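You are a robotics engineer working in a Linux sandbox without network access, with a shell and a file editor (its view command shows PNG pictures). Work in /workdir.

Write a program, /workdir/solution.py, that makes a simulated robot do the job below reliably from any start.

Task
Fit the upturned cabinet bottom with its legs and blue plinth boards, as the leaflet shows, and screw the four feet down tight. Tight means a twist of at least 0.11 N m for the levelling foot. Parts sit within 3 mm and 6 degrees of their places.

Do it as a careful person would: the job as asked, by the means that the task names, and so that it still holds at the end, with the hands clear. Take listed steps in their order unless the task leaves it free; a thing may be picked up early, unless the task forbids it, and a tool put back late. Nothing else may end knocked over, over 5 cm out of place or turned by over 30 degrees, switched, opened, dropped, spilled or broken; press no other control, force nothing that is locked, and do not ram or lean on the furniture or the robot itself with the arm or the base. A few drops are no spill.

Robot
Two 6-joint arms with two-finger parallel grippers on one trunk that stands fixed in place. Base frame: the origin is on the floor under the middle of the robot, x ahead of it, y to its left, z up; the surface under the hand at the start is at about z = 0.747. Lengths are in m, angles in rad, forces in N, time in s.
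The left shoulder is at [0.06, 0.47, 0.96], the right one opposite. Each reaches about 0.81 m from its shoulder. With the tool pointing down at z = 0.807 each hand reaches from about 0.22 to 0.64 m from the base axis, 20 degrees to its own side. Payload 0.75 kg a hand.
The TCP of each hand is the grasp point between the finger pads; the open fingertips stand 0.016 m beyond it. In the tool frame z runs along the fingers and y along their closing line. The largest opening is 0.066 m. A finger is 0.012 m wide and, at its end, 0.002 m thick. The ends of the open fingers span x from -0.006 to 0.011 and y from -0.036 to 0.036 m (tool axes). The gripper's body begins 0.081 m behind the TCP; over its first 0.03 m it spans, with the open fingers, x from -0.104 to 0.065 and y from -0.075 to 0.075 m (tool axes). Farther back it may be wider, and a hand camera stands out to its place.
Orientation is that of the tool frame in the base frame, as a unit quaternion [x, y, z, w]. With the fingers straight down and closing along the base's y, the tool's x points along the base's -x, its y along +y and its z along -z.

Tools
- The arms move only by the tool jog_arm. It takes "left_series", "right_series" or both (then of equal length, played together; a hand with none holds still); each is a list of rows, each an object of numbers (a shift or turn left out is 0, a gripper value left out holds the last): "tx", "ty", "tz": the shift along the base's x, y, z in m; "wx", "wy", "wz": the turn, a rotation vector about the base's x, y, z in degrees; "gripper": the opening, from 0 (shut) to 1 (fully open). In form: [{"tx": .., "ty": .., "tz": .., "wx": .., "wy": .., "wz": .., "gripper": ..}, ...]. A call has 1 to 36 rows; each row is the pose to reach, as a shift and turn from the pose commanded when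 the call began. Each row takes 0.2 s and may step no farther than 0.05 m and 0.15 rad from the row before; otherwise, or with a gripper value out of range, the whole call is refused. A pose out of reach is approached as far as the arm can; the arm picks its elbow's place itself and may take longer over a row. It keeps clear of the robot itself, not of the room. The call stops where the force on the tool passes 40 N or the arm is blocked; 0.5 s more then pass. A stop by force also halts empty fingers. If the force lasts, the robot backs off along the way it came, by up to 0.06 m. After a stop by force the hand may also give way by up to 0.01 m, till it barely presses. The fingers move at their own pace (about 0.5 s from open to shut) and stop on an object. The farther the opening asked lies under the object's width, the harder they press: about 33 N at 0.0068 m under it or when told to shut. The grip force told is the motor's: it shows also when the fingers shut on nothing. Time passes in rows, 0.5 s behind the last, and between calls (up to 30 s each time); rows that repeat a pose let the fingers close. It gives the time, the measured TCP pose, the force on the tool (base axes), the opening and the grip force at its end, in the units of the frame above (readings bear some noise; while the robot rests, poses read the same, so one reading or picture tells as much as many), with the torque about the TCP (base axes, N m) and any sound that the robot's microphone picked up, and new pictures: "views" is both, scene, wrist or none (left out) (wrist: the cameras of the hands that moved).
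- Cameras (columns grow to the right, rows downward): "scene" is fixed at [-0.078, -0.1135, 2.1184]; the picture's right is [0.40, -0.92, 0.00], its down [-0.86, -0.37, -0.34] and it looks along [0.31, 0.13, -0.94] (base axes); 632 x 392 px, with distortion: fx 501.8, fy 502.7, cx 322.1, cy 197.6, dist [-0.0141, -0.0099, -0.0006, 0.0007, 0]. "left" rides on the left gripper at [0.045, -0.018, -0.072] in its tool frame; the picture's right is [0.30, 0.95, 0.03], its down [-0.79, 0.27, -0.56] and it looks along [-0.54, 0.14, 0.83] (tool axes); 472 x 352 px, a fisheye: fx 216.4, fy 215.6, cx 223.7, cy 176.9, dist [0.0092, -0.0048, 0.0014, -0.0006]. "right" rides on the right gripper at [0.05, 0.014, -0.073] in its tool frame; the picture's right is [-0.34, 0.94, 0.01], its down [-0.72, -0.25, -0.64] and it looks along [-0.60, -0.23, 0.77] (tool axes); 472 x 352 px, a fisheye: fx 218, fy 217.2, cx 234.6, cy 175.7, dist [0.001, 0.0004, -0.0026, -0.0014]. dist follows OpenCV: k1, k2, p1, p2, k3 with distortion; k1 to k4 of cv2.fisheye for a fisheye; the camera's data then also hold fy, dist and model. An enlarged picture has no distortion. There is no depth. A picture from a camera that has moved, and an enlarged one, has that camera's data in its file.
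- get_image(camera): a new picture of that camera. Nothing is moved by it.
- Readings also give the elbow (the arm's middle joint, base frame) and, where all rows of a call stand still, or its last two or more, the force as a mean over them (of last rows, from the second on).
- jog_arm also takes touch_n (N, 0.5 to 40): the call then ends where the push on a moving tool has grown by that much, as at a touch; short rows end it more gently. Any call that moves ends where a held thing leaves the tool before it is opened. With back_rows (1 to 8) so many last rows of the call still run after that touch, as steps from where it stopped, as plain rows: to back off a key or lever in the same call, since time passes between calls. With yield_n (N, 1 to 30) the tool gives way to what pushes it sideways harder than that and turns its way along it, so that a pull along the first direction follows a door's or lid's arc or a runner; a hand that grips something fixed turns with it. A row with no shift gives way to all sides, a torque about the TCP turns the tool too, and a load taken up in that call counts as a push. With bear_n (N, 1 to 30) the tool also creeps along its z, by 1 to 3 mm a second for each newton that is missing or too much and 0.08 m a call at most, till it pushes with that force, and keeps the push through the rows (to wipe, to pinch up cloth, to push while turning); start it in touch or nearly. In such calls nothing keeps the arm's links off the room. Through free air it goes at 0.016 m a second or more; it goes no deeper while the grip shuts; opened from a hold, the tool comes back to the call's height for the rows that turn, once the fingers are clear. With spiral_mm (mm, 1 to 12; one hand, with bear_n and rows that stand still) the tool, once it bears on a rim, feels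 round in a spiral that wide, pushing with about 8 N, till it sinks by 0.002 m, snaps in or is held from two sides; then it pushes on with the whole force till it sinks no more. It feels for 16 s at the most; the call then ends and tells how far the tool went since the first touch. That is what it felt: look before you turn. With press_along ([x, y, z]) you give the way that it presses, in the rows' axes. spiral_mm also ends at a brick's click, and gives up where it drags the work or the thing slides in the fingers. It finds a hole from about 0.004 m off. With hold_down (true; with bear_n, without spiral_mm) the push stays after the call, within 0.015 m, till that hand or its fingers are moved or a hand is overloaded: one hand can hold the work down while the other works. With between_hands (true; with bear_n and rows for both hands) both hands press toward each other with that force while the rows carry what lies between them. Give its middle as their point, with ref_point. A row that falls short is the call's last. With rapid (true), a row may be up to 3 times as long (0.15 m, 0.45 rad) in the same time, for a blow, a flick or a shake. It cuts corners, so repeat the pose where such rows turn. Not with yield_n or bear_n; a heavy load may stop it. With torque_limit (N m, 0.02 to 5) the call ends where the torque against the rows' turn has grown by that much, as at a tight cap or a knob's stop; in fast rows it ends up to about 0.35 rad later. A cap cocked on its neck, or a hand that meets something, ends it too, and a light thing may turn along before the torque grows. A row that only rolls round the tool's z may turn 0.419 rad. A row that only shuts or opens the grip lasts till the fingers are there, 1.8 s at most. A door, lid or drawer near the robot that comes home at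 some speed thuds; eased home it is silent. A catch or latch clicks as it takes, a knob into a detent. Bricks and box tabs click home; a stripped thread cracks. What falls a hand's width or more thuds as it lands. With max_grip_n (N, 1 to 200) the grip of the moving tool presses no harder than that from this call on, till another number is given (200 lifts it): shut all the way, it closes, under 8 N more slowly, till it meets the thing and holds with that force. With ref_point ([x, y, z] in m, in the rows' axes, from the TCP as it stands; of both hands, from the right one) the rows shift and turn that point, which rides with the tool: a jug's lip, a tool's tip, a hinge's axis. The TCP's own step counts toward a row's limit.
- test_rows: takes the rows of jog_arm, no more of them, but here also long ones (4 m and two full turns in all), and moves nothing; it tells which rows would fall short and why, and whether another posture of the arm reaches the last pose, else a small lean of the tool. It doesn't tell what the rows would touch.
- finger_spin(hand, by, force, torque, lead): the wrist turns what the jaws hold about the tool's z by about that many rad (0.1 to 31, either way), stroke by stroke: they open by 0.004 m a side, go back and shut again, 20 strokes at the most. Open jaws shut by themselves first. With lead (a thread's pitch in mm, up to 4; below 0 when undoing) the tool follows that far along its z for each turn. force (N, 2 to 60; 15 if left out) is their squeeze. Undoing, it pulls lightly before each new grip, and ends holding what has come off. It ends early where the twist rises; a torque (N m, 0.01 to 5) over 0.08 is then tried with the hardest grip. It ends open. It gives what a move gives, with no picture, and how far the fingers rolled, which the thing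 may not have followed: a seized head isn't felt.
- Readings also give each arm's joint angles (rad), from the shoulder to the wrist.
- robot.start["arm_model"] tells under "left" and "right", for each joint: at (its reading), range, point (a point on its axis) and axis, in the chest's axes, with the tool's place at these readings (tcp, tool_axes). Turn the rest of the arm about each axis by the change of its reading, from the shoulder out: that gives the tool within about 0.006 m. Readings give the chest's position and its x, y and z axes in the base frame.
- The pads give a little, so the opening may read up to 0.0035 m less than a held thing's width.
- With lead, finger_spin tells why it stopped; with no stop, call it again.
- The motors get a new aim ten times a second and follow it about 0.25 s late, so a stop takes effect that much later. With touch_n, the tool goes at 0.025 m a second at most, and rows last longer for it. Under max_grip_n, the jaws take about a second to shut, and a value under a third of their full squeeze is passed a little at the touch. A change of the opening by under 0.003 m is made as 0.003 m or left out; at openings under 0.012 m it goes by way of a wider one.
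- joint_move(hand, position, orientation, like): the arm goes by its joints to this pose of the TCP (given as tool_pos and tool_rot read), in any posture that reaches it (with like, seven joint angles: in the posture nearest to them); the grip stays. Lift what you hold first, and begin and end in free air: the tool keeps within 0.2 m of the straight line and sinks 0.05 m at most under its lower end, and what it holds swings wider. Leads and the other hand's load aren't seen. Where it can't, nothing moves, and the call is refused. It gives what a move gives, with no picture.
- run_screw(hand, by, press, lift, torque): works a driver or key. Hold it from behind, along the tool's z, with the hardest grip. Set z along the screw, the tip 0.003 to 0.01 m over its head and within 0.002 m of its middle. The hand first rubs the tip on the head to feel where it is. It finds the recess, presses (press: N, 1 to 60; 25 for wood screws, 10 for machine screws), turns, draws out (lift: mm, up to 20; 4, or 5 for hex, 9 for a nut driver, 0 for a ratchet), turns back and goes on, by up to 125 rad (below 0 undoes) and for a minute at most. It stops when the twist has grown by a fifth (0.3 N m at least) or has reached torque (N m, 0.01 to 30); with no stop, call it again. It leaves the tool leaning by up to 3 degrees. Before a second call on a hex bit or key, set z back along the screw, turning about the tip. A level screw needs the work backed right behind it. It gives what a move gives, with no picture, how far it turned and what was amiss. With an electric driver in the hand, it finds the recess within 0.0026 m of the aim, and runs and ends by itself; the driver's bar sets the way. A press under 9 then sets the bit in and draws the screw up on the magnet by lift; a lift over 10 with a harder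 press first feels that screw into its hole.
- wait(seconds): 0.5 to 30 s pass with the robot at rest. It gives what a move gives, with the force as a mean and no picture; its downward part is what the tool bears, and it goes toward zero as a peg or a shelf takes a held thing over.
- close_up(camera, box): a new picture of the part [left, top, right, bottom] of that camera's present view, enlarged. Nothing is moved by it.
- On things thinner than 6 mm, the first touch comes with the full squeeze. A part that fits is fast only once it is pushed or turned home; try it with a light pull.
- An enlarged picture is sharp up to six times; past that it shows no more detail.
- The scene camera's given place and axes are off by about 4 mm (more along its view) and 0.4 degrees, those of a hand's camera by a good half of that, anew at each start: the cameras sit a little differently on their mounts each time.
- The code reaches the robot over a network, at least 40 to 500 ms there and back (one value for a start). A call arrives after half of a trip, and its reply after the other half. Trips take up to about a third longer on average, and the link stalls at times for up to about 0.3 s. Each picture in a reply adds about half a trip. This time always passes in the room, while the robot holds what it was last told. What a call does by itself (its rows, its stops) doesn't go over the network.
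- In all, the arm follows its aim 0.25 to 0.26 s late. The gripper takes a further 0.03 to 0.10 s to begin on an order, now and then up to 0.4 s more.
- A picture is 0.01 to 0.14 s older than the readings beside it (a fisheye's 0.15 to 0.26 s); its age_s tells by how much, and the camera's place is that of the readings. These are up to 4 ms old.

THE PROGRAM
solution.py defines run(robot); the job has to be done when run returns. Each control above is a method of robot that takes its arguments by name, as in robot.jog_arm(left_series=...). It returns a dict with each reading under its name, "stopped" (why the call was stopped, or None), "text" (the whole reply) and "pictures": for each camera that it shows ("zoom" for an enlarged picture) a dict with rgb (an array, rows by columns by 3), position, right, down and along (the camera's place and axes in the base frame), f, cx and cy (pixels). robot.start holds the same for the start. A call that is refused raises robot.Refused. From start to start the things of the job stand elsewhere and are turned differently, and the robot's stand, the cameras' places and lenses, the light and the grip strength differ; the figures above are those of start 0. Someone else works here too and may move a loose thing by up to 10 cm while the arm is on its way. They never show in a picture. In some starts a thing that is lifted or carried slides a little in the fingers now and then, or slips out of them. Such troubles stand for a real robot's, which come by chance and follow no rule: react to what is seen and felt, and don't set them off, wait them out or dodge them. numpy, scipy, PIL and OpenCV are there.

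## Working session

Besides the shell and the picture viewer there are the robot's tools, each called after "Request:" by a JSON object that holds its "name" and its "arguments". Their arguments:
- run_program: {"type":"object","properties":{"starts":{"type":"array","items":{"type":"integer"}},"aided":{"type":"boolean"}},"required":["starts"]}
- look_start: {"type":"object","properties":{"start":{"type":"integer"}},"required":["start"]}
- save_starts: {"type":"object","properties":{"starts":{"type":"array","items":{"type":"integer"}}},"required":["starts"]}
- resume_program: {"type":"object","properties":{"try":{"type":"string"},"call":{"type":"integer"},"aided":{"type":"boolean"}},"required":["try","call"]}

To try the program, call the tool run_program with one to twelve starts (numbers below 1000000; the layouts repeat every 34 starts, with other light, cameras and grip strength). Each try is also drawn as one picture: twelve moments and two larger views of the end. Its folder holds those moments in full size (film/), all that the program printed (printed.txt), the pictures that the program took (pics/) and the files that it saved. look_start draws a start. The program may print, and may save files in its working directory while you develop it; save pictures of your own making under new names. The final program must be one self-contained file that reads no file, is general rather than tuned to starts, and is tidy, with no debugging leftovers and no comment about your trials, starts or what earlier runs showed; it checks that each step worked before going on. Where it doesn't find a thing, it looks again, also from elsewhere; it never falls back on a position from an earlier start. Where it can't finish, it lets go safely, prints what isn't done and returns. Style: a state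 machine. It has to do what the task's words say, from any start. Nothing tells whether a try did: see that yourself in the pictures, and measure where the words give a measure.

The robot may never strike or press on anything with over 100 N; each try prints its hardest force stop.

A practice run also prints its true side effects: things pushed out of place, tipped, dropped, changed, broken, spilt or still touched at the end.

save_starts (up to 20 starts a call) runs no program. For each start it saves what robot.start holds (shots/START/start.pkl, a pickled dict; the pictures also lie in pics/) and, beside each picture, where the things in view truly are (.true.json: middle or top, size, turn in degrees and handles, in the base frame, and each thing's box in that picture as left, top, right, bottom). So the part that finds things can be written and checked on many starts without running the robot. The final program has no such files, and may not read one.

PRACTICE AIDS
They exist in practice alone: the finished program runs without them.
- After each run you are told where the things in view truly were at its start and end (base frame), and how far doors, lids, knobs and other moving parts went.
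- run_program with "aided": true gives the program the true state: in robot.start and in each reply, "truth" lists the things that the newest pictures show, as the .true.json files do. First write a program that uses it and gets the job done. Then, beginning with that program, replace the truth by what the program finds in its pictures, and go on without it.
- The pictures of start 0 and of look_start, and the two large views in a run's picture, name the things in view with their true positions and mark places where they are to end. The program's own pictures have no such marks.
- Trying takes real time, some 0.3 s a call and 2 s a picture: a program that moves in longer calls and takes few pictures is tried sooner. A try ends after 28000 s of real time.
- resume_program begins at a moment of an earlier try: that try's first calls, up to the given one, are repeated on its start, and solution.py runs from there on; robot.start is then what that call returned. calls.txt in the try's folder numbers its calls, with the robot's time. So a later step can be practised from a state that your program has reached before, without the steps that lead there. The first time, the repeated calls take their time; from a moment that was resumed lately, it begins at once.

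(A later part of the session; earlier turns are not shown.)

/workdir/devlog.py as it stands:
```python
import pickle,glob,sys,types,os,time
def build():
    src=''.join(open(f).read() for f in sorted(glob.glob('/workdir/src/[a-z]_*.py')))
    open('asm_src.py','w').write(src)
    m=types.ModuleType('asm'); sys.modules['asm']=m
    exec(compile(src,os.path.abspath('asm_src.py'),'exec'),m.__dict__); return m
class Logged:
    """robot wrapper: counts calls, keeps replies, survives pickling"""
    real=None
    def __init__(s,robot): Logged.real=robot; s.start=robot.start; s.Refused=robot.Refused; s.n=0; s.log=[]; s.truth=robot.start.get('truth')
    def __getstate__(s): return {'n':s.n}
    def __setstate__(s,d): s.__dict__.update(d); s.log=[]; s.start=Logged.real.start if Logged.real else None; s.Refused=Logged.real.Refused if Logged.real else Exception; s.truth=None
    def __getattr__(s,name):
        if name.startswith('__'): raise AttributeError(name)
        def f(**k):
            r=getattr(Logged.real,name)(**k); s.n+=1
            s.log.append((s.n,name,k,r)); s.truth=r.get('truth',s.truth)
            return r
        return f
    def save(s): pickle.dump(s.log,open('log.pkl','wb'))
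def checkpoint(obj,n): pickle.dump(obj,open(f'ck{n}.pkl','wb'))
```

Request:
{"name": "run_program", "arguments": {"starts": [0,21,54,25]}}

```text
start 0: the program ran to its end; ended at 949 s after 535 calls; force stops 0; side effects: pb foot3 is still touched; picture: runs/019_start0/film.png
truly, at the start (base frame, m): leg socket middle [0.515, 0.449, 0.77], turned -85.0 degrees; square leg middle [0.553, 0.06, 0.794], turned -92.0 degrees; leg socket middle [0.305, 0.131, 0.778], turned -99.0 degrees; square leg middle [0.278, 0.242, 0.794], turned 98.0 degrees; leg socket middle [0.515, -0.21, 0.777], turned -133.0 degrees; square leg middle [0.515, -0.136, 0.794], turned 154.0 degrees; leg socket middle [0.267, -0.027, 0.778], turned 163.0 degrees; square leg middle [0.469, -0.136, 0.796], turned 81.0 degrees; long plinth board middle [0.463, 0.269, 0.794], turned -18.0 degrees; short plinth board middle [0.288, -0.247, 0.794], turned 171.0 degrees; long plinth board middle [0.431, 0.355, 0.794], turned -12.0 degrees; short plinth board middle [0.446, -0.273, 0.794], turned 171.0 degrees; levelling foot middle [0.264, -0.175, 0.776], turned -137.0 degrees; levelling foot middle [0.329, -0.185, 0.776], turned -9.0 degrees; levelling foot middle [0.297, -0.287, 0.772], turned -29.0 degrees; levelling foot middle [0.293, 0.055, 0.772], turned 106.0 degrees
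truly, at the end (base frame, m): leg socket middle [0.415, 0.149, 0.782], turned -99.0 degrees; square leg middle [0.414, 0.149, 0.813], turned -99.0 degrees; leg socket middle [0.489, 0.137, 0.782], turned -99.0 degrees; square leg middle [0.49, 0.137, 0.813], turned 171.0 degrees; leg socket middle [0.465, -0.01, 0.782], turned -99.0 degrees; square leg middle [0.39, 0.002, 0.813], turned 81.0 degrees; leg socket middle [0.391, 0.002, 0.782], turned 81.0 degrees; square leg middle [0.466, -0.01, 0.813], turned 171.0 degrees; long plinth board middle [0.393, 0.077, 0.809], turned -99.0 degrees; short plinth board middle [0.422, -0.04, 0.809], turned 171.0 degrees; long plinth board middle [0.487, 0.062, 0.809], turned 81.0 degrees; short plinth board middle [0.458, 0.179, 0.809], turned -9.0 degrees; levelling foot middle [0.264, -0.175, 0.776], turned -137.0 degrees; levelling foot middle [0.329, -0.185, 0.776], turned -9.0 degrees; levelling foot middle [0.297, -0.287, 0.772], turned -29.0 degrees; levelling foot middle [0.49, 0.137, 0.865], turned -146.0 degrees
12 done {'seek_panel': 1, 'survey': 1, 'choose': 17, 'approach': 17, 'grasp': 15, 'carry': 14, 'insert': 13, 'release': 13, 'verify': 12, 'set_down': 1, 'start_thread': 1} real 1200

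start 21: the program ran to its end; ended at 1075 s after 620 calls; force stops 0; side effects: pb foot0 is still touched; picture: runs/019_start21/film.png
truly, at the start (base frame, m): leg socket middle [0.313, 0.537, 0.766], turned -155.0 degrees; square leg middle [0.302, -0.035, 0.796], turned 93.0 degrees; leg socket middle [0.283, 0.194, 0.779], turned 99.0 degrees; square leg middle [0.536, -0.089, 0.794], turned 46.0 degrees; leg socket middle [0.286, 0.131, 0.779], turned 80.0 degrees; square leg middle [0.424, -0.029, 0.796], turned 93.0 degrees; leg socket middle [0.29, 0.042, 0.779], turned 93.0 degrees; square leg middle [0.546, -0.004, 0.794], turned 133.0 degrees; long plinth board middle [0.394, 0.338, 0.794], turned 2.0 degrees; short plinth board middle [0.34, -0.163, 0.794], turned -177.0 degrees; long plinth board middle [0.387, 0.409, 0.794], turned 4.0 degrees; short plinth board middle [0.49, -0.155, 0.794], turned -177.0 degrees; levelling foot middle [0.305, -0.101, 0.777], turned -146.0 degrees; levelling foot middle [0.366, -0.098, 0.777], turned -20.0 degrees; levelling foot middle [0.427, -0.095, 0.777], turned -86.0 degrees; levelling foot middle [0.453, -0.224, 0.762], turned 133.0 degrees
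truly, at the end (base frame, m): leg socket middle [0.386, 0.085, 0.784], turned 93.0 degrees; square leg middle [0.548, 0.229, 0.794], turned 3.0 degrees; leg socket middle [0.381, 0.223, 0.783], turned 92.0 degrees; square leg middle [0.384, 0.085, 0.813], turned 92.0 degrees; leg socket middle [0.476, 0.088, 0.793], turned 94.0 degrees; square leg middle [0.555, 0.091, 0.793], turned 93.0 degrees; leg socket middle [0.462, 0.226, 0.793], turned 94.0 degrees; square leg middle [0.38, 0.223, 0.811], turned -178.0 degrees; long plinth board middle [0.373, 0.153, 0.808], turned -88.0 degrees; short plinth board middle [0.422, 0.052, 0.808], turned 3.0 degrees; long plinth board middle [0.531, 0.159, 0.792], turned 94.0 degrees; short plinth board middle [0.413, 0.26, 0.808], turned 4.0 degrees; levelling foot middle [0.452, 0.228, 0.859], turned 110.0 degrees; levelling foot middle [0.367, -0.098, 0.777], turned -20.0 degrees; levelling foot middle [0.428, -0.096, 0.777], turned -86.0 degrees; levelling foot middle [0.453, -0.224, 0.762], turned 133.0 degrees
12 done {'seek_panel': 1, 'survey': 1, 'choose': 19, 'approach': 19, 'grasp': 19, 'carry': 17, 'insert': 15, 'release': 15, 'verify': 14, 'inspect': 1, 'set_down': 1, 'start_thread': 1} real 1508

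start 54: the program ran to its end; ended at 1105 s after 346 calls; force stops 0; side effects: none; picture: runs/019_start54/film.png
truly, at the start (base frame, m): leg socket middle [0.411, 0.373, 0.768], turned -2.0 degrees; square leg middle [0.624, -0.247, 0.794], turned 30.0 degrees; leg socket middle [0.352, 0.075, 0.779], turned -16.0 degrees; square leg middle [0.438, -0.212, 0.796], turned 93.0 degrees; leg socket middle [0.354, -0.066, 0.779], turned 95.0 degrees; square leg middle [0.5, -0.207, 0.796], turned 95.0 degrees; leg socket middle [0.361, -0.126, 0.779], turned -86.0 degrees; square leg middle [0.6, -0.198, 0.794], turned 100.0 degrees; long plinth board middle [0.44, 0.183, 0.794], turned 5.0 degrees; short plinth board middle [0.42, -0.346, 0.794], turned -175.0 degrees; long plinth board middle [0.434, 0.262, 0.794], turned 8.0 degrees; short plinth board middle [0.572, -0.333, 0.794], turned -175.0 degrees; levelling foot middle [0.378, -0.314, 0.774], turned -74.0 degrees; levelling foot middle [0.443, -0.28, 0.777], turned -155.0 degrees; levelling foot middle [0.506, -0.274, 0.777], turned -18.0 degrees; levelling foot middle [0.568, -0.269, 0.777], turned 112.0 degrees
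truly, at the end (base frame, m): leg socket middle [0.411, 0.373, 0.768], turned -2.0 degrees; square leg middle [0.624, -0.247, 0.794], turned 30.0 degrees; leg socket middle [0.445, 0.05, 0.782], turned -85.0 degrees; square leg middle [0.438, -0.212, 0.796], turned 93.0 degrees; leg socket middle [0.517, 0.055, 0.782], turned 95.0 degrees; square leg middle [0.5, -0.207, 0.796], turned 95.0 degrees; leg socket middle [0.528, -0.086, 0.782], turned -85.0 degrees; square leg middle [0.6, -0.198, 0.794], turned 100.0 degrees; long plinth board middle [0.44, 0.183, 0.794], turned 5.0 degrees; short plinth board middle [0.42, -0.346, 0.794], turned -175.0 degrees; long plinth board middle [0.434, 0.262, 0.794], turned 8.0 degrees; short plinth board middle [0.572, -0.333, 0.794], turned -175.0 degrees; levelling foot middle [0.378, -0.315, 0.774], turned -74.0 degrees; levelling foot middle [0.443, -0.28, 0.777], turned -155.0 degrees; levelling foot middle [0.506, -0.274, 0.777], turned -18.0 degrees; levelling foot middle [0.568, -0.269, 0.777], turned 112.0 degrees
3 done {'seek_panel': 1, 'survey': 1, 'choose': 87, 'approach': 86, 'grasp': 3, 'carry': 3, 'insert': 3, 'release': 3, 'verify': 3, 'inspect': 1} real 889

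start 25: the program ran to its end; ended at 989 s after 511 calls; force stops 0; side effects: pb foot0 is still touched; picture: runs/019_start25/film.png
truly, at the start (base frame, m): leg socket middle [0.286, 0.158, 0.786], turned -44.0 degrees; square leg middle [0.258, -0.139, 0.803], turned 179.0 degrees; leg socket middle [0.269, 0.07, 0.786], turned 76.0 degrees; square leg middle [0.319, -0.144, 0.803], turned 85.0 degrees; leg socket middle [0.263, 0.011, 0.786], turned 85.0 degrees; square leg middle [0.489, -0.202, 0.801], turned -38.0 degrees; leg socket middle [0.256, -0.061, 0.786], turned 85.0 degrees; square leg middle [0.512, -0.051, 0.801], turned 18.0 degrees; long plinth board middle [0.388, 0.222, 0.801], turned 175.0 degrees; short plinth board middle [0.278, -0.27, 0.801], turned 175.0 degrees; long plinth board middle [0.406, 0.309, 0.801], turned -10.0 degrees; short plinth board middle [0.428, -0.284, 0.801], turned 175.0 degrees; levelling foot middle [0.252, -0.205, 0.785], turned -155.0 degrees; levelling foot middle [0.313, -0.21, 0.785], turned -98.0 degrees; levelling foot middle [0.47, -0.348, 0.77], turned -4.0 degrees; levelling foot middle [0.434, -0.221, 0.785], turned -51.0 degrees
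truly, at the end (base frame, m): leg socket middle [0.358, -0.031, 0.79], turned 85.0 degrees; leg socket middle [0.428, -0.037, 0.79], turned 85.0 degrees; square leg middle [0.428, -0.038, 0.819], turned -5.0 degrees; leg socket middle [0.37, 0.107, 0.79], turned 85.0 degrees; square leg middle [0.358, -0.031, 0.819], turned 85.0 degrees; long plinth board middle [0.443, 0.03, 0.815], turned 85.0 degrees; short plinth board middle [0.389, -0.069, 0.815], turned 175.0 degrees; long plinth board middle [0.355, 0.038, 0.815], turned -95.0 degrees; short plinth board middle [0.407, 0.139, 0.815], turned -4.0 degrees; levelling foot middle [0.442, 0.1, 0.868], turned -26.0 degrees; levelling foot middle [0.313, -0.21, 0.785], turned -98.0 degrees; levelling foot middle [0.47, -0.348, 0.77], turned -4.0 degrees; levelling foot middle [0.434, -0.221, 0.785], turned -51.0 degrees; cabinet bottom panel middle [0.399, 0.035, 0.776], turned -95.0 degrees; plinth kit board middle [0.376, 0.037, 0.772], turned -95.0 degrees; plinth leaflet middle [0.652, 0.022, 0.886], turned -96.0 degrees
12 done {'seek_panel': 1, 'survey': 1, 'choose': 14, 'approach': 14, 'grasp': 14, 'carry': 14, 'insert': 13, 'release': 13, 'verify': 12, 'set_down': 1, 'start_thread': 1} real 1265
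```

```bash
cd /workdir; grep -v "^CHOOSE\|^GRASP\|^CARRY\|^RELEASE" runs/019_start0/trace.txt | cut -c1-170 | sed -n 10,95p
```

```text
     see panel 0.96 209 [-2.4 0.0 0.7 0.3 0.2 0.1] #16
     see panel 0.86 352 [2.1 -2.6 1.5 0.2 -0.6 0.1] #18
    found {'long': 2, 'short': 2, 'leg': 4, 'socket': 4, 'foot': 4} long 7.3 (464,268,796) t0; long 6.2 (431,353,796) t0; socket 11.5 (305,130,780) t1; foot 9.6 (292,53,7
APPROACH #18 t=62 real=123 far left socket left cost 0.0 final True lean 1/0 at [305.3 130.0 780.1]
     see socket 0.75 182 [2.0 0.1 0.8 -0.2 0.8 -0.4] #22
     see socket 0.56 167 [2.1 0.3 0.7 0.3 0.7 -0.4] #22
     see socket 0.75 182 [0.1 0.2 1.2 0.3 0.0 0.2] #25
     see socket 0.72 136 [-0.1 0.2 1.3 0.4 0.6 0.2] #25
    grip 0.0 -> 32.4 F [1.3 0.9 4.3] [-0.2 0.3 0.2 0.2 -0.2 0.2]
     see socket 0.75 177 [0.2 0.4 -0.1 -0.3 -0.9 -0.1] #31
     see panel 0.54 82 [0.3 0.2 -1.2 0.0 -0.0 0.0] #31
INSERT #31 t=122 real=164 
    hover 19.9 [-0.3 -0.7 20.4 -0.1 -0.2 -0.2] F [1.8 -2.5 2.0] #32
     see socket 0.77 177 [0.0 0.0 -0.0 0.1 -0.1 0.0] #34
     see panel 0.85 104 [0.9 -0.2 0.4 0.0 -0.1 -0.1] #34
    hover 15.4 [0.2 -0.5 14.0 0.3 0.2 0.4] F [-2.1 0.1 1.7] #36
    press 8 [0.3 -1.2 10.7 -0.2 -0.2 -0.2] F [-4.0 2.5 8.5] load 9 #40
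     see socket 0.76 166 [0.2 0.0 -0.2 -0.1 -0.3 -0.1] #44
     see panel 0.95 100 [0.1 0.2 0.3 0.0 0.0 -0.1] #44
    hover 15.4 [0.0 -0.8 17.4 -0.1 -0.1 -0.3] F [-3.2 2.2 0.5] #45
    press 9 [1.3 0.6 0.5 -0.1 -0.3 0.2] F [-6.7 7.2 10.5] load 10 #52
    press 22 [1.2 0.6 0.1 -0.0 -0.2 0.2] F [4.6 -2.2 21.9] load 23 #55
    grip 42.3 -> 42.5 F [-1.4 2.3 -1.2] 
VERIFY #58 t=151 real=202 
     see panel 0.91 150 [0.2 0.3 -0.1 -0.0 0.0 0.0] #60
     see socket 0.80 348 [-0.8 -0.3 1.2 0.5 -0.1 0.0] #60
     see socket 0.56 356 [-0.6 -0.3 0.9 0.4 -0.4 0.2] #60
    misfit [0.3 0.2 1.3 0.5 -0.2 0.3] True
APPROACH #60 t=151 real=204 far right socket right cost 0.5 final True lean 8/8 at [266.4 -28.0 781.8]
     see socket 0.55 172 [1.4 4.1 -6.4 -0.7 0.2 -1.2] #65
     see socket 0.79 165 [1.7 4.4 -6.9 -0.1 -0.3 -1.3] #65
APPROACH #65 t=174 real=218 far right socket right cost 0.8 final True lean 8/8 at [514.0 -209.1 779.9]
     see socket 0.79 175 [-0.6 -2.6 -1.1 0.2 -0.3 -0.0] #68
     see socket 0.53 164 [0.7 -1.0 -1.5 -1.6 1.9 0.2] #68
     see socket 0.76 178 [-0.3 -0.0 2.6 -0.0 -0.1 0.0] #70
     see socket 0.55 195 [1.4 2.0 3.1 -0.4 1.5 0.6] #70
     see socket 0.76 178 [0.2 0.0 0.4 -0.1 0.1 0.0] #72
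     see socket 0.51 195 [0.1 0.2 0.6 0.5 0.5 0.1] #72
    grip 0.0 -> 32.4 F [3.8 1.6 7.2] [-0.3 0.0 0.0 0.0 0.0 -0.6]
     see socket 0.78 164 [-0.0 0.4 0.3 -0.7 0.3 -0.2] #79
     see work 0.65 134 [-0.3 -2.0 -2.9 -0.3 -0.3 -0.1] #79
INSERT #79 t=201 real=241 
    hover 19.9 [-0.2 -2.1 15.1 -0.1 -0.2 -0.3] F [3.3 4.9 1.7] #80
     see socket 0.78 164 [-0.0 -0.0 -0.1 -0.0 0.0 -0.0] #82
     see work 0.91 120 [-0.3 0.6 2.3 0.1 0.1 0.0] #82
    hover 15.4 [0.7 0.6 18.8 0.1 -0.1 0.2] F [-1.9 -1.0 1.2] #85
    press 8 [0.5 0.6 1.6 0.1 -0.1 -0.1] F [-6.2 -8.0 10.0] load 9 #92
    press 22 [0.9 0.6 1.5 0.1 -0.2 -0.1] F [0.0 0.6 21.8] load 23 #96
    grip 42.3 -> 42.5 F [-6.9 -7.6 -0.3] 
VERIFY #99 t=224 real=271 
     see work 0.93 148 [-0.3 0.2 1.8 0.1 0.1 0.1] #101
     see socket 0.85 356 [-0.5 -0.8 -1.3 -0.3 0.1 -0.1] #101
     see socket 0.58 392 [-0.3 -0.6 -1.0 -0.0 -0.3 -0.0] #101
    misfit [-0.1 0.2 1.2 -0.1 0.0 -0.1] True
APPROACH #101 t=224 real=273 near left socket left cost 0.7 final True lean 23/8 at [516.9 447.9 772.7]
     see socket 0.47 188 [2.4 2.9 -6.3 2.5 -2.2 -0.5] #105
     see socket 0.75 205 [0.9 1.5 -2.1 -4.4 0.2 1.5] #105
APPROACH #105 t=247 real=286 near left socket left cost 0.9 final True lean 27/8 at [517.8 449.4 770.6]
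     see socket 0.78 207 [0.4 -0.1 0.7 0.3 0.1 0.2] #107
     see socket 0.57 190 [0.2 0.0 1.0 0.5 0.5 -0.1] #107
     see socket 0.77 195 [-0.6 0.1 1.2 -0.2 0.7 -0.3] #109
     see socket 0.55 190 [-0.8 0.3 1.7 0.3 0.7 -0.7] #109
APPROACH #111 t=256 real=294 near left socket left cost 1.0 final True lean 27/8 at [517.6 449.4 772.5]
     see socket 0.84 165 [1.2 -0.4 -1.8 0.4 0.4 -0.3] #113
     see socket 0.72 182 [1.6 -0.9 -1.5 -1.6 -0.5 0.5] #113
     see socket 0.84 149 [-0.0 -0.3 1.5 0.3 0.3 -0.3] #115
     see socket 0.63 164 [0.5 -2.7 0.8 -5.2 -1.7 3.0] #115
    grip 0.0 -> 32.4 F [2.9 0.5 3.5] [1.3 1.1 1.1 0.1 -0.2 -0.3]
     see socket 0.79 162 [1.0 0.3 1.8 -0.9 0.3 -0.4] #122
     see work 0.69 532 [1.1 0.2 -1.7 0.1 0.0 0.0] #122
INSERT #122 t=278 real=314 
    hover 19.9 [1.4 0.8 19.5 -0.3 0.1 0.2] F [1.5 -1.1 3.5] #123
     see socket 0.80 162 [0.1 -0.0 -0.0 -0.0 -0.1 0.0] #125
     see work 0.66 479 [0.4 -0.1 0.9 -0.1 -0.1 0.0] #125
    hover 15.4 [0.3 -0.2 16.0 -0.0 -0.1 -0.2] F [0.2 -1.3 2.4] #126
    press 8 [-0.1 0.1 2.3 0.0 0.3 0.2] F [-0.8 1.3 11.3] load 9 #132
    press 22 [0.3 0.3 1.7 0.1 0.0 0.2] F [1.3 -2.1 23.3] load 23 #134
    grip 42.3 -> 42.5 F [-1.0 -0.4 -0.2] 
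VERIFY #137 t=294 real=340 
     see work 0.74 568 [0.1 0.2 0.5 -0.1 0.1 -0.0] #139
     see socket 0.82 320 [0.0 -0.3 -0.2 -0.6 0.1 0.1] #139
     see socket 0.52 364 [-0.1 -0.1 0.1 -0.4 0.2 0.0] #139
    misfit [0.1 -0.0 1.6 -0.3 0.1 0.3] True
APPROACH #139 t=294 real=342 near right socket right cost 1.3 final True lean 7/8 at [268.1 -23.7 774.9]
     see socket 0.87 150 [-1.2 -1.1 2.9 0.2 -0.1 0.2] #144
     see socket 0.67 183 [-1.0 -1.4 3.2 -0.3 -0.2 0.2] #144
```

```bash
cd /workdir; ls; wc -l src/*.py dev.py; cat solution.py; cat dev.py
```

```text
__pycache__
camlib.py
dev.py
devarm.py
devlib.py
devlog.py
dv.py
ex.py
lg.py
pics
runs
sh.py
shots
solution.py
src
start0
tmp
tr.py
  175 src/a_geom.py
  191 src/b_shapes.py
  241 src/c_vision.py
  145 src/d_kin.py
  208 src/e_arm.py
  187 src/f_plan.py
  213 src/g_find.py
  116 src/h_kit.py
  348 src/i_job.py
   70 dev.py
 1894 total
import sys; sys.path.insert(0,'/workdir')
from dev import *
def run(robot): drive(robot,until=lambda j,n:n=='start_thread' or j.arm.clock>1100)
import sys; sys.path.insert(0,'/workdir')
import devlog,pickle,time,traceback
asm=devlog.build(); globals().update({k:v for k,v in asm.__dict__.items() if not k.startswith('__')})
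from PIL import Image
np.set_printoptions(precision=2,suppress=True,linewidth=200)
exec(open('/workdir/dv.py').read().split('np.set_printoptions')[1].split('\n',1)[1])
U=np.array([1e3]*3+[57.3]*3)
def _slim(v):
    d=dict(v.__dict__); d.pop('maps',None); d.pop('tone',None); d.pop('paints',None); return d
def _fat(v,d):
    v.__dict__.update(d); v.tone=cv2.GaussianBlur(v.rgb.astype(np.float32),(0,0),0.7)
View.__getstate__=_slim; View.__setstate__=_fat
# ---- tracing
LOG=[]
def say(*a):
    LOG.append(' '.join(str(x) for x in a)); open('trace.txt','a').write(LOG[-1]+'\n')
def f1(v): return '['+' '.join('%.1f'%x for x in v)+']'
class G: j=None; R=None; k=0; snaps=True
_search=asm.search
def search_(shape,T,views,spread,others=Solids(),**k):
    f=_search(shape,T,views,spread,others,**k); j=G.j
    if j is None: return f
    name=next((n for n,s in j.kit.shapes.items() if s is shape),'work'); piv=at(T,shape.middle) if name!='work' else j.arm.T[:3,3]
    say('     see',name,'%.2f'%f.score,f.count,f1(gap(T,f.T,piv)*U),'#%d'%G.R.n); G.k+=1
    if G.snaps and name!='panel': Image.fromarray(overlay(views[-1],[(shape,f.T,(0,255,0) if name=='work' else (255,0,0))],z=2,others=others)).save('s%03d_%d_%s.jpg'%(G.R.n,G.k,name),quality=80)
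    return f
asm.search=search_
def wrap_(cls,name,show):
    f=getattr(cls,name)
    def g(self,*a,**k):
        r=f(self,*a,**k)
        if G.j is not None: show(self,r,*a,**k)
        return r
    g.__name__=name; setattr(cls,name,g)
def extra(r): return ' | '.join(l for l in r['text'].split('\n') if not l.startswith(('left_','right_','chest','truth','clock')) and 'joints allow' not in l)[:250]
def _jog(a,r,*x,**k):
    if r['stopped'] or extra(r): say('     !! #%d'%G.R.n,r['stopped'],'|',extra(r))
wrap_(Arm,'jog',_jog)
wrap_(Arm,'grip',lambda a,r,w,**k:say('    grip %.1f -> %.1f'%(w*1e3,a.width*1e3),'F',f1(a.force),f1(gap(G.j.part.T@G.j.move.grasp,a.T)*U) if w==0 and a.held is None else ''))
wrap_(Job,'hover',lambda j,r,goal,h,lead=(0,0,0),**k:say('    hover %.1f'%(h*1e3),f1(gap(goal,j.arm.carried,at(goal,lead))*U),'F',f1(j.arm.force),'#%d'%G.R.n))
wrap_(Job,'press',lambda j,r,goal,force,step,lead=(0,0,0):say('    press %.0f'%force,f1(gap(goal,j.arm.carried,at(goal,lead))*U),'F',f1(j.arm.force),'load %.0f #%d'%(j.arm.load,G.R.n)))
def _find(s,r,w):
    tr=[t for t in (G.R.truth or []) if t['name'] in KIND]; o=[]
    for p in r:
        c=s.kit.middle(p); o.append('%s %.1f (%d,%d,%d) t%.0f'%(p.kind,p.evidence,*(c*1e3),np.arccos(min(1,p.T[2,2]))/DEG))
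    say('    found',{k:v for k,v in w.items() if v},'; '.join(o))
wrap_(Scout,'find',_find)
def drive(robot,ck=None,until=None,patch=None):
    t0=time.time()
    if ck:
        devlog.Logged.real=robot; R,j,name=pickle.load(open('/workdir/runs/'+ck,'rb')); state=getattr(j,name)
    else:
        R=devlog.Logged(robot); j=Job(R); state=j.seek_panel
    G.j,G.R=j,R; counts={}
    if patch: state=patch(j) or state
    try:
        while state:
            name=state.__name__; counts[name]=counts.get(name,0)+1
            if name in('choose','start_thread','inspect'): pickle.dump((R,j,name),open('ck%d.pkl'%R.n,'wb'))
            info=''
            if name=='approach':
                m=j.move; lean=lambda T:np.arccos(min(1,-(T@m.grasp)[2,2]))/DEG
                info='%s %s cost %.1f final %s lean %.0f/%.0f at %s'%(j.slot.name,m.arm.side,m.cost,m.final,lean(j.part.T),lean(m.goal),f1(j.kit.middle(j.part)*1e3))
            say('%s #%d t=%.0f real=%.0f'%(name.upper(),R.n,j.arm.clock,time.time()-t0),info)
            if until and until(j,name): break
            state=state()
            if name=='verify': say('    misfit',f1(j.kit.misfit(j.slot,j.part.T)*U),j.slot.done)
    except Exception: traceback.print_exc(file=sys.stdout)
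    print(sum(s.done for s in j.kit.slots),'done',counts,'real %.0f'%(time.time()-t0))
    R.save(); return j
```

```bash
cd /workdir; cat src/a_geom.py src/b_shapes.py
```

```text
import functools
import itertools

import cv2
import numpy as np
from scipy.optimize import least_squares
from scipy.spatial.transform import Rotation

MM = 1e-3
DEG = np.pi / 180
X, Y, Z = np.eye(3)


# ---------------------------------------------------------------- geometry

def rot(vector):
    return Rotation.from_rotvec(vector).as_matrix()


def rotvec(matrix):
    return Rotation.from_matrix(matrix).as_rotvec()


def norm(v):
    return np.sqrt(np.einsum('...i,...i', v, v))


def unit(v):
    return v / (norm(v)[..., None] + 1e-12)


def pose(R=np.eye(3), t=(0, 0, 0)):
    """Rigid transform(s) as 4 x 4 matrices."""
    R, t = np.asarray(R, float), np.asarray(t, float)
    T = np.zeros(np.broadcast_shapes(R.shape[:-2], t.shape[:-1]) + (4, 4))
    T[..., :3, :3], T[..., :3, 3], T[..., 3, 3] = R, t, 1
    return T


def shift(t):
    return pose(t=t)


def turn(vector):
    return pose(rot(vector))


def inv(T):
    R = np.swapaxes(T[..., :3, :3], -1, -2)
    return pose(R, -(R @ T[..., :3, 3:])[..., 0])


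def apply(T, points):
    return points @ np.swapaxes(T[..., :3, :3], -1, -2) + T[..., None, :3, 3]


def at(T, point):
    return T[..., :3, :3] @ np.asarray(point, float) + T[..., :3, 3]


def nudge(T, step, pivot=None):
    """T shifted by step[:3] and turned by step[3:] about the pivot (world axes)."""
    step = np.asarray(step, float)
    pivot = T[..., :3, 3] if pivot is None else pivot
    Q = rot(step[..., 3:])
    arm = (Q @ (T[..., :3, 3] - pivot)[..., None])[..., 0]
    return pose(Q @ T[..., :3, :3], pivot + arm + step[..., :3])


def gap(A, B, pivot=None):
    """The step for which nudge(A, step, pivot) is B."""
    pivot = A[..., :3, 3] if pivot is None else pivot
    D = B @ inv(A)
    moved = (D[..., :3, :3] @ pivot[..., None])[..., 0] + D[..., :3, 3]
    return np.concatenate([moved - pivot, rotvec(D[..., :3, :3])], -1)


def covariance(shifts, turns, axes=np.eye(3)):
    """Of a step with these standard deviations along and about the given axes."""
    root = np.kron(np.eye(2), axes) * np.r_[np.broadcast_to(shifts, 3), np.broadcast_to(turns, 3)]
    return root @ root.T


def skew(v):
    return np.cross(np.eye(3), v)


def angle_between(a, b):
    return np.arccos(np.clip((unit(a) * unit(b)).sum(-1), -1, 1))


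def align(a, b):
    """The smallest rotation vector that turns direction a into b."""
    return unit(np.cross(a, b)) * angle_between(a, b)


def heading(v):
    return np.arctan2(v[..., 1], v[..., 0])


def wrap(angle, period=2 * np.pi):
    return (angle + period / 2) % period - period / 2


def all_ways(count):
    """Directions spread evenly over the sphere."""
    i = np.arange(count) + 0.5
    z, a = 1 - 2 * i / count, i * np.pi * (3 - 5 ** 0.5)
    return np.c_[np.sqrt(1 - z * z) * np.cos(a), np.sqrt(1 - z * z) * np.sin(a), z]


class Solids:
    """Boxes and upright cylinders, each given by a pose and half sizes."""

    def __init__(self, T=(), half=(), is_round=()):
        self.T = np.reshape(np.asarray(T, float), (-1, 4, 4))
        self.half = np.reshape(np.asarray(half, float), (-1, 3))
        self.is_round = np.asarray(is_round, bool)

    @staticmethod
    def box(low, high, is_round=False):
        low, high = np.asarray(low, float), np.asarray(high, float)
        return Solids(shift((low + high) / 2), abs(high - low) / 2, [is_round])

    def __add__(self, other):
        return Solids(np.r_[self.T, other.T], np.r_[self.half, other.half],
                      np.r_[self.is_round, other.is_round])

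    def __len__(self):
        return len(self.half)

    def moved(self, T):
        return Solids(T @ self.T, self.half, self.is_round)

    def scaled(self, k):
        return Solids(pose(self.T[:, :3, :3], self.T[:, :3, 3] * k), self.half * k, self.is_round)

    def near(self, point, radius):
        keep = self.distances(np.reshape(point, (1, 3)))[:, 0] < radius
        return Solids(self.T[keep], self.half[keep], self.is_round[keep])

    def distances(self, points):
        """Signed distance of every point from every solid."""
        p = apply(inv(self.T), points)
        d = abs(p) - self.half[:, None]
        r = self.is_round
        d[r, :, 0] = np.hypot(p[r, :, 0], p[r, :, 1]) - self.half[r, :1]
        d[r, :, 1] = -1
        return norm(np.maximum(d, 0)) + np.minimum(d.max(-1), 0)

    def distance(self, points):
        if not len(self):
            return np.ones(points.shape[:-1])
        return self.distances(points.reshape(-1, 3)).min(0).reshape(points.shape[:-1])

    def hide(self, eye, points):
        """Which of the points lie behind a solid, as seen from the eye."""
        if not len(self):
            return np.zeros(len(points), bool)
        back = inv(self.T)
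        e = apply(back, eye[None])
        d = apply(back, points) - e
        d[abs(d) < 1e-9] = 1e-9
        h = self.half[:, None]
        a, b = (-h - e) / d, (h - e) / d
        enter, leave = np.minimum(a, b), np.maximum(a, b)
        r = self.is_round
        if r.any():
            dd = (d[r, :, :2] ** 2).sum(-1)
            mid = -(d[r, :, :2] * e[r, :, :2]).sum(-1) / dd
            disc = mid ** 2 - ((e[r, :, :2] ** 2).sum(-1) - h[r, :, 0] ** 2) / dd
            root = np.where(disc > 0, np.sqrt(abs(disc)), -1)
            enter[r, :, :2], leave[r, :, :2] = (mid - root)[..., None], (mid + root)[..., None]
        enter, leave = enter.max(-1), leave.min(-1)
        return ((enter < leave) & (leave > 0) & (enter < 1)).any(0)


# ---------------------------------------------------------------- models of the kit

DARK, GREY, BLUE, PLY, WHITE, ANY = range(6)

# The kit's proportions in millimetres. Its true size is measured at run time.
DIM = dict(
    panel_x=135.15, panel_y=88.2, panel_z=16.0, leg_x=75.0, leg_y=38.15, dowel_x=16.0, hole_r=3.93,
    flange_x=22.95, flange_y=19.98, flange_z=2.8, cup=16.8, cup_in=13.46, cup_z=25.1, floor_z=3.0,
    dowel_r=3.6, dowel_z=11.0,
    leg=12.88, leg_z=69.85, bore_r=8.3,
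    foot_r=21.03, lobe=0.62, foot_z=11.8, disc_r=14.73, stem_r=7.0, stem_z=14.1,
    long_x=126.75, board=5.98, board_z=69.7, groove_x=112.1, groove=6.5, groove_y=2.1,
    collar_y=30.08, collar=17.18, collar_in=13.91, collar_low=37.9, collar_high=49.6,
    short_x=64.95)
LOBES = 14


class Shape:
    """A rigid model: its solids, points along its edges and points on its faces.

    An edge row holds point, tangent, the normals of the two faces and whether it
    only shows as an outline. A face row holds point, normal and material."""

    def __init__(self, solids=Solids(), edges=np.zeros((0, 13)), faces=np.zeros((0, 7))):
        self.solids, self.edges, self.faces = solids, edges, faces

    def __add__(self, other):
        return Shape(self.solids + other.solids, np.r_[self.edges, other.edges],
                     np.r_[self.faces, other.faces])

    def moved(self, T):
        edges, faces = self.edges.copy(), self.faces.copy()
        for rows, count in ((edges, 4), (faces, 2)):
            for i in range(count):
                rows[:, 3 * i:3 * i + 3] = rows[:, 3 * i:3 * i + 3] @ T[:3, :3].T
            rows[:, :3] += T[:3, 3]
        return Shape(self.solids.moved(T), edges, faces)

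    def scaled(self, k):
        edges, faces = self.edges.copy(), self.faces.copy()
        edges[:, :3] *= k
        faces[:, :3] *= k
        return Shape(self.solids.scaled(k), edges, faces)

    def fused(self):
        """Without the edges and faces that vanish where the solids meet."""
        p, a, b = self.edges[:, :3], self.edges[:, 6:9], self.edges[:, 9:12]
        filled = [self.solids.distance(p + 0.2 * (i * a + j * b)) < 0
                  for i, j in ((1, 1), (1, -1), (-1, 1))]
        square = abs(a).max(1) * abs(b).max(1) - abs((a * b).sum(1)) > 0.999
        keep = ~square | ~np.any(filled, 0)
        free = self.solids.distance(self.faces[:, :3] + 0.3 * self.faces[:, 3:6]) > 0
        return Shape(self.solids, self.edges[keep], self.faces[free])

    def middle(self):
        return (self.faces[:, :3].min(0) + self.faces[:, :3].max(0)) / 2

    def points(self):
        return np.r_[self.edges[:, :3], self.faces[:, :3]]

    def corners(self):
        return self.points[np.unique((self.points @ all_ways(60).T).argmax(0))]


def rows_of(*columns):
    count = len(columns[0])
    return np.hstack([np.broadcast_to(np.asarray(c, float), (count, np.shape(c)[-1] if np.ndim(c) else 1))
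                      for c in columns])


def spaced(a, b, pitch):
    n = max(1, round(abs(b - a) / pitch))
    return a + (b - a) * (np.arange(n) + 0.5) / n


def block(low, high, paint, pitch=2.3):
    """A box; paint gives one material, or those of its -x, +x, -y, +y, -z and +z faces."""
    ends = np.sort([low, high], 0).T
    paint = np.broadcast_to(paint, 6)
    axes = np.eye(3)
    edges, faces = [], []
    for i, j, k in ((0, 1, 2), (1, 2, 0), (2, 0, 1)):
        for a, b in itertools.product((0, 1), repeat=2):
            p = np.outer(spaced(*ends[i], pitch), axes[i]) + ends[j, a] * axes[j] + ends[k, b] * axes[k]
            edges.append(rows_of(p, axes[i], (2 * a - 1) * axes[j], (2 * b - 1) * axes[k], 0))
        for a in (0, 1):
            p = np.array([ends[i, a] * axes[i] + u * axes[j] + v * axes[k]
                          for u in spaced(*ends[j], 2.4 * pitch) for v in spaced(*ends[k], 2.4 * pitch)])
            faces.append(rows_of(p, (2 * a - 1) * axes[i], paint[2 * i + a]))
    return Shape(Solids.box(low, high), np.vstack(edges), np.vstack(faces))


def frame(centre, outer, inner, z0, z1, paint):
    """Four walls round a square opening."""
    walls = Shape()
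    for s in (-1, 1):
        walls += block((s * inner, -outer, z0), (s * outer, outer, z1), paint)
        walls += block((-inner, s * inner, z0), (inner, s * outer, z1), paint)
    return walls.moved(shift(centre))


def outline(radius, count):
    """Points, tangents and outward normals of a closed curve round the z axis."""
    a = (np.arange(count) + 0.5) * 2 * np.pi / count

    def curve(t):
        return np.c_[np.cos(t), np.sin(t), 0 * t] * np.reshape(radius(t) if callable(radius) else radius, (-1, 1))
    tangent = unit(curve(a + 1e-4) - curve(a - 1e-4))
    return curve(a), tangent, np.cross(tangent, Z)


def circle(radius, z, count=24):
    """The edge of a hole or of a patch in a face that looks up."""
    p, tangent, _ = outline(radius, count)
    return Shape(edges=rows_of(p + z * Z, tangent, Z, Z, 0))


def patch(radii, z, normal, paint):
    p = np.vstack([outline(r, max(3, round(1.3 * r)))[0] for r in radii])
    return Shape(faces=rows_of(p + z * Z, normal, paint))


def drum(radius, core, z0, z1, count, rims):
    """The dark side of a cylinder, with a rim at the ends named in rims (-1, 1)."""
    p, tangent, normal = outline(radius, count)
    edges = [rows_of(p + (z1 if s > 0 else z0) * Z, tangent, normal, s * Z, 0) for s in rims]
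    before, after = unit(normal + np.roll(normal, 1, 0)), unit(normal + np.roll(normal, -1, 0))
    edges += [rows_of(p + z * Z, Z, before, after, 1) for z in spaced(z0, z1, 2.3)]
    faces = [rows_of(p[::3] + z * Z, normal[::3], DARK) for z in spaced(z0, z1, 6)]
    return Shape(Solids.box((-core, -core, z0), (core, core, z1), True), np.vstack(edges), np.vstack(faces))


def build_shapes(d):
    """All parts in millimetres, each with its origin on the face that it sits on."""
    panel = block((-d['panel_x'], -d['panel_y'], -d['panel_z']), (d['panel_x'], d['panel_y'], 0),
                  [ANY] * 5 + [WHITE], 4)
    panel.edges = panel.edges[panel.edges[:, 2] > -0.01]
    for i, j, k in itertools.product((-1, 1), repeat=3):
        panel += circle(d['hole_r'], 0, 16).moved(shift((i * d['leg_x'] + k * d['dowel_x'], j * d['leg_y'], 0)))

    socket = block((-d['flange_x'], -d['flange_y'], 0), (d['flange_x'], d['flange_y'], d['flange_z']), DARK)
    socket = (socket + frame((0, 0, 0), d['cup'], d['cup_in'], d['flange_z'], d['cup_z'], DARK)).fused()
    for s in (-1, 1):
        dowel = drum(d['dowel_r'], d['dowel_r'], -d['dowel_z'] + 2, 0, 18, ())
        socket += (dowel + patch([1], -d['dowel_z'], -Z, DARK)).moved(shift(s * d['dowel_x'] * X))

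    leg = block((-d['leg'], -d['leg'], 0), (d['leg'], d['leg'], d['leg_z']), GREY)
    leg.faces = leg.faces[(leg.faces[:, 5] < 0.5) | (norm(leg.faces[:, :2]) > d['bore_r'] + 2)]
    leg += circle(d['bore_r'], d['leg_z']) + patch([2, 4, 5], d['leg_z'], Z, DARK)

    foot = drum(lambda a: d['foot_r'] + d['lobe'] * np.cos(LOBES * a), d['foot_r'] - d['lobe'],
                0, d['foot_z'], 6 * LOBES, (-1, 1))
    foot += drum(d['stem_r'], d['stem_r'], -d['stem_z'], 0, 24, (-1,)) + circle(d['disc_r'], d['foot_z'], 40)
    foot += patch([3, 7, 11], d['foot_z'], Z, GREY) + patch([16], d['foot_z'], Z, DARK)
    foot += patch([11, 16], 0, -Z, DARK) + patch([4], -d['stem_z'], -Z, DARK)

    t, top, paint = d['board'], d['board_z'], [PLY, PLY, BLUE, ANY, PLY, PLY]
    near, far = d['groove_x'] - d['groove'], d['groove_x'] + d['groove']
    long = block((-d['long_x'], -t, 0), (d['long_x'], d['groove_y'], top), paint, 4)
    for x0, x1 in ((-d['long_x'], -far), (-near, near), (far, d['long_x'])):
        long += block((x0, d['groove_y'], 0), (x1, t, top), paint, 4)
    for s in (-1, 1):
        x, y = s * d['leg_x'], d['collar_y']
        long += frame((x, y, 0), d['collar'], d['collar_in'], d['collar_low'], d['collar_high'], DARK)
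        long += block((x - d['collar'], t, d['collar_low']), (x + d['collar'], y - d['collar'], d['collar_high']), DARK)

    short = block((-d['short_x'], -t, 0), (d['short_x'], t, top), [PLY, PLY, BLUE, BLUE, PLY, PLY], 3)
    return dict(panel=panel, socket=socket, leg=leg, foot=foot, long=long.fused(), short=short)


MAT_Z, TABLE_Z = -16, -27.5


def kit_fittings():
    """The kit board with its trays and pegs, in the panel's frame (+y toward the robot)."""
    boxes = [(-380, 380, -140, 190, MAT_Z), (-135, 135, -88, 88, 0),
             (-144, 144, 128, 136, -4), (-144, 144, 154, 162, -4),
             (-221, -179, -86, 162, -2), (-288, -256, -89, 160, 2)]
    boxes += [(i * 110, i * 146, j * 63, j * 99, -2) for i in (-1, 1) for j in (-1, 1)]
    boxes += [(x - 4, x + 4, y - 8, y + 8, 8) for x in (-329, -350) for y in (135, 66, -25, -94)]
    boxes += [(x - 5, x + 5, y - 8, y + 8, 16) for x in (212, 232, 302, 322) for y in (130, -65)]
    return sum((Solids.box((x0, y0, TABLE_Z), (x1, y1, top)) for x0, x1, y0, y1, top in boxes), Solids())


def leaflet():
    return Solids.box((-235, -4, 0), (235, 0, 380)).moved(pose(rot(38 * DEG * X), (0, -150, TABLE_Z)))
```

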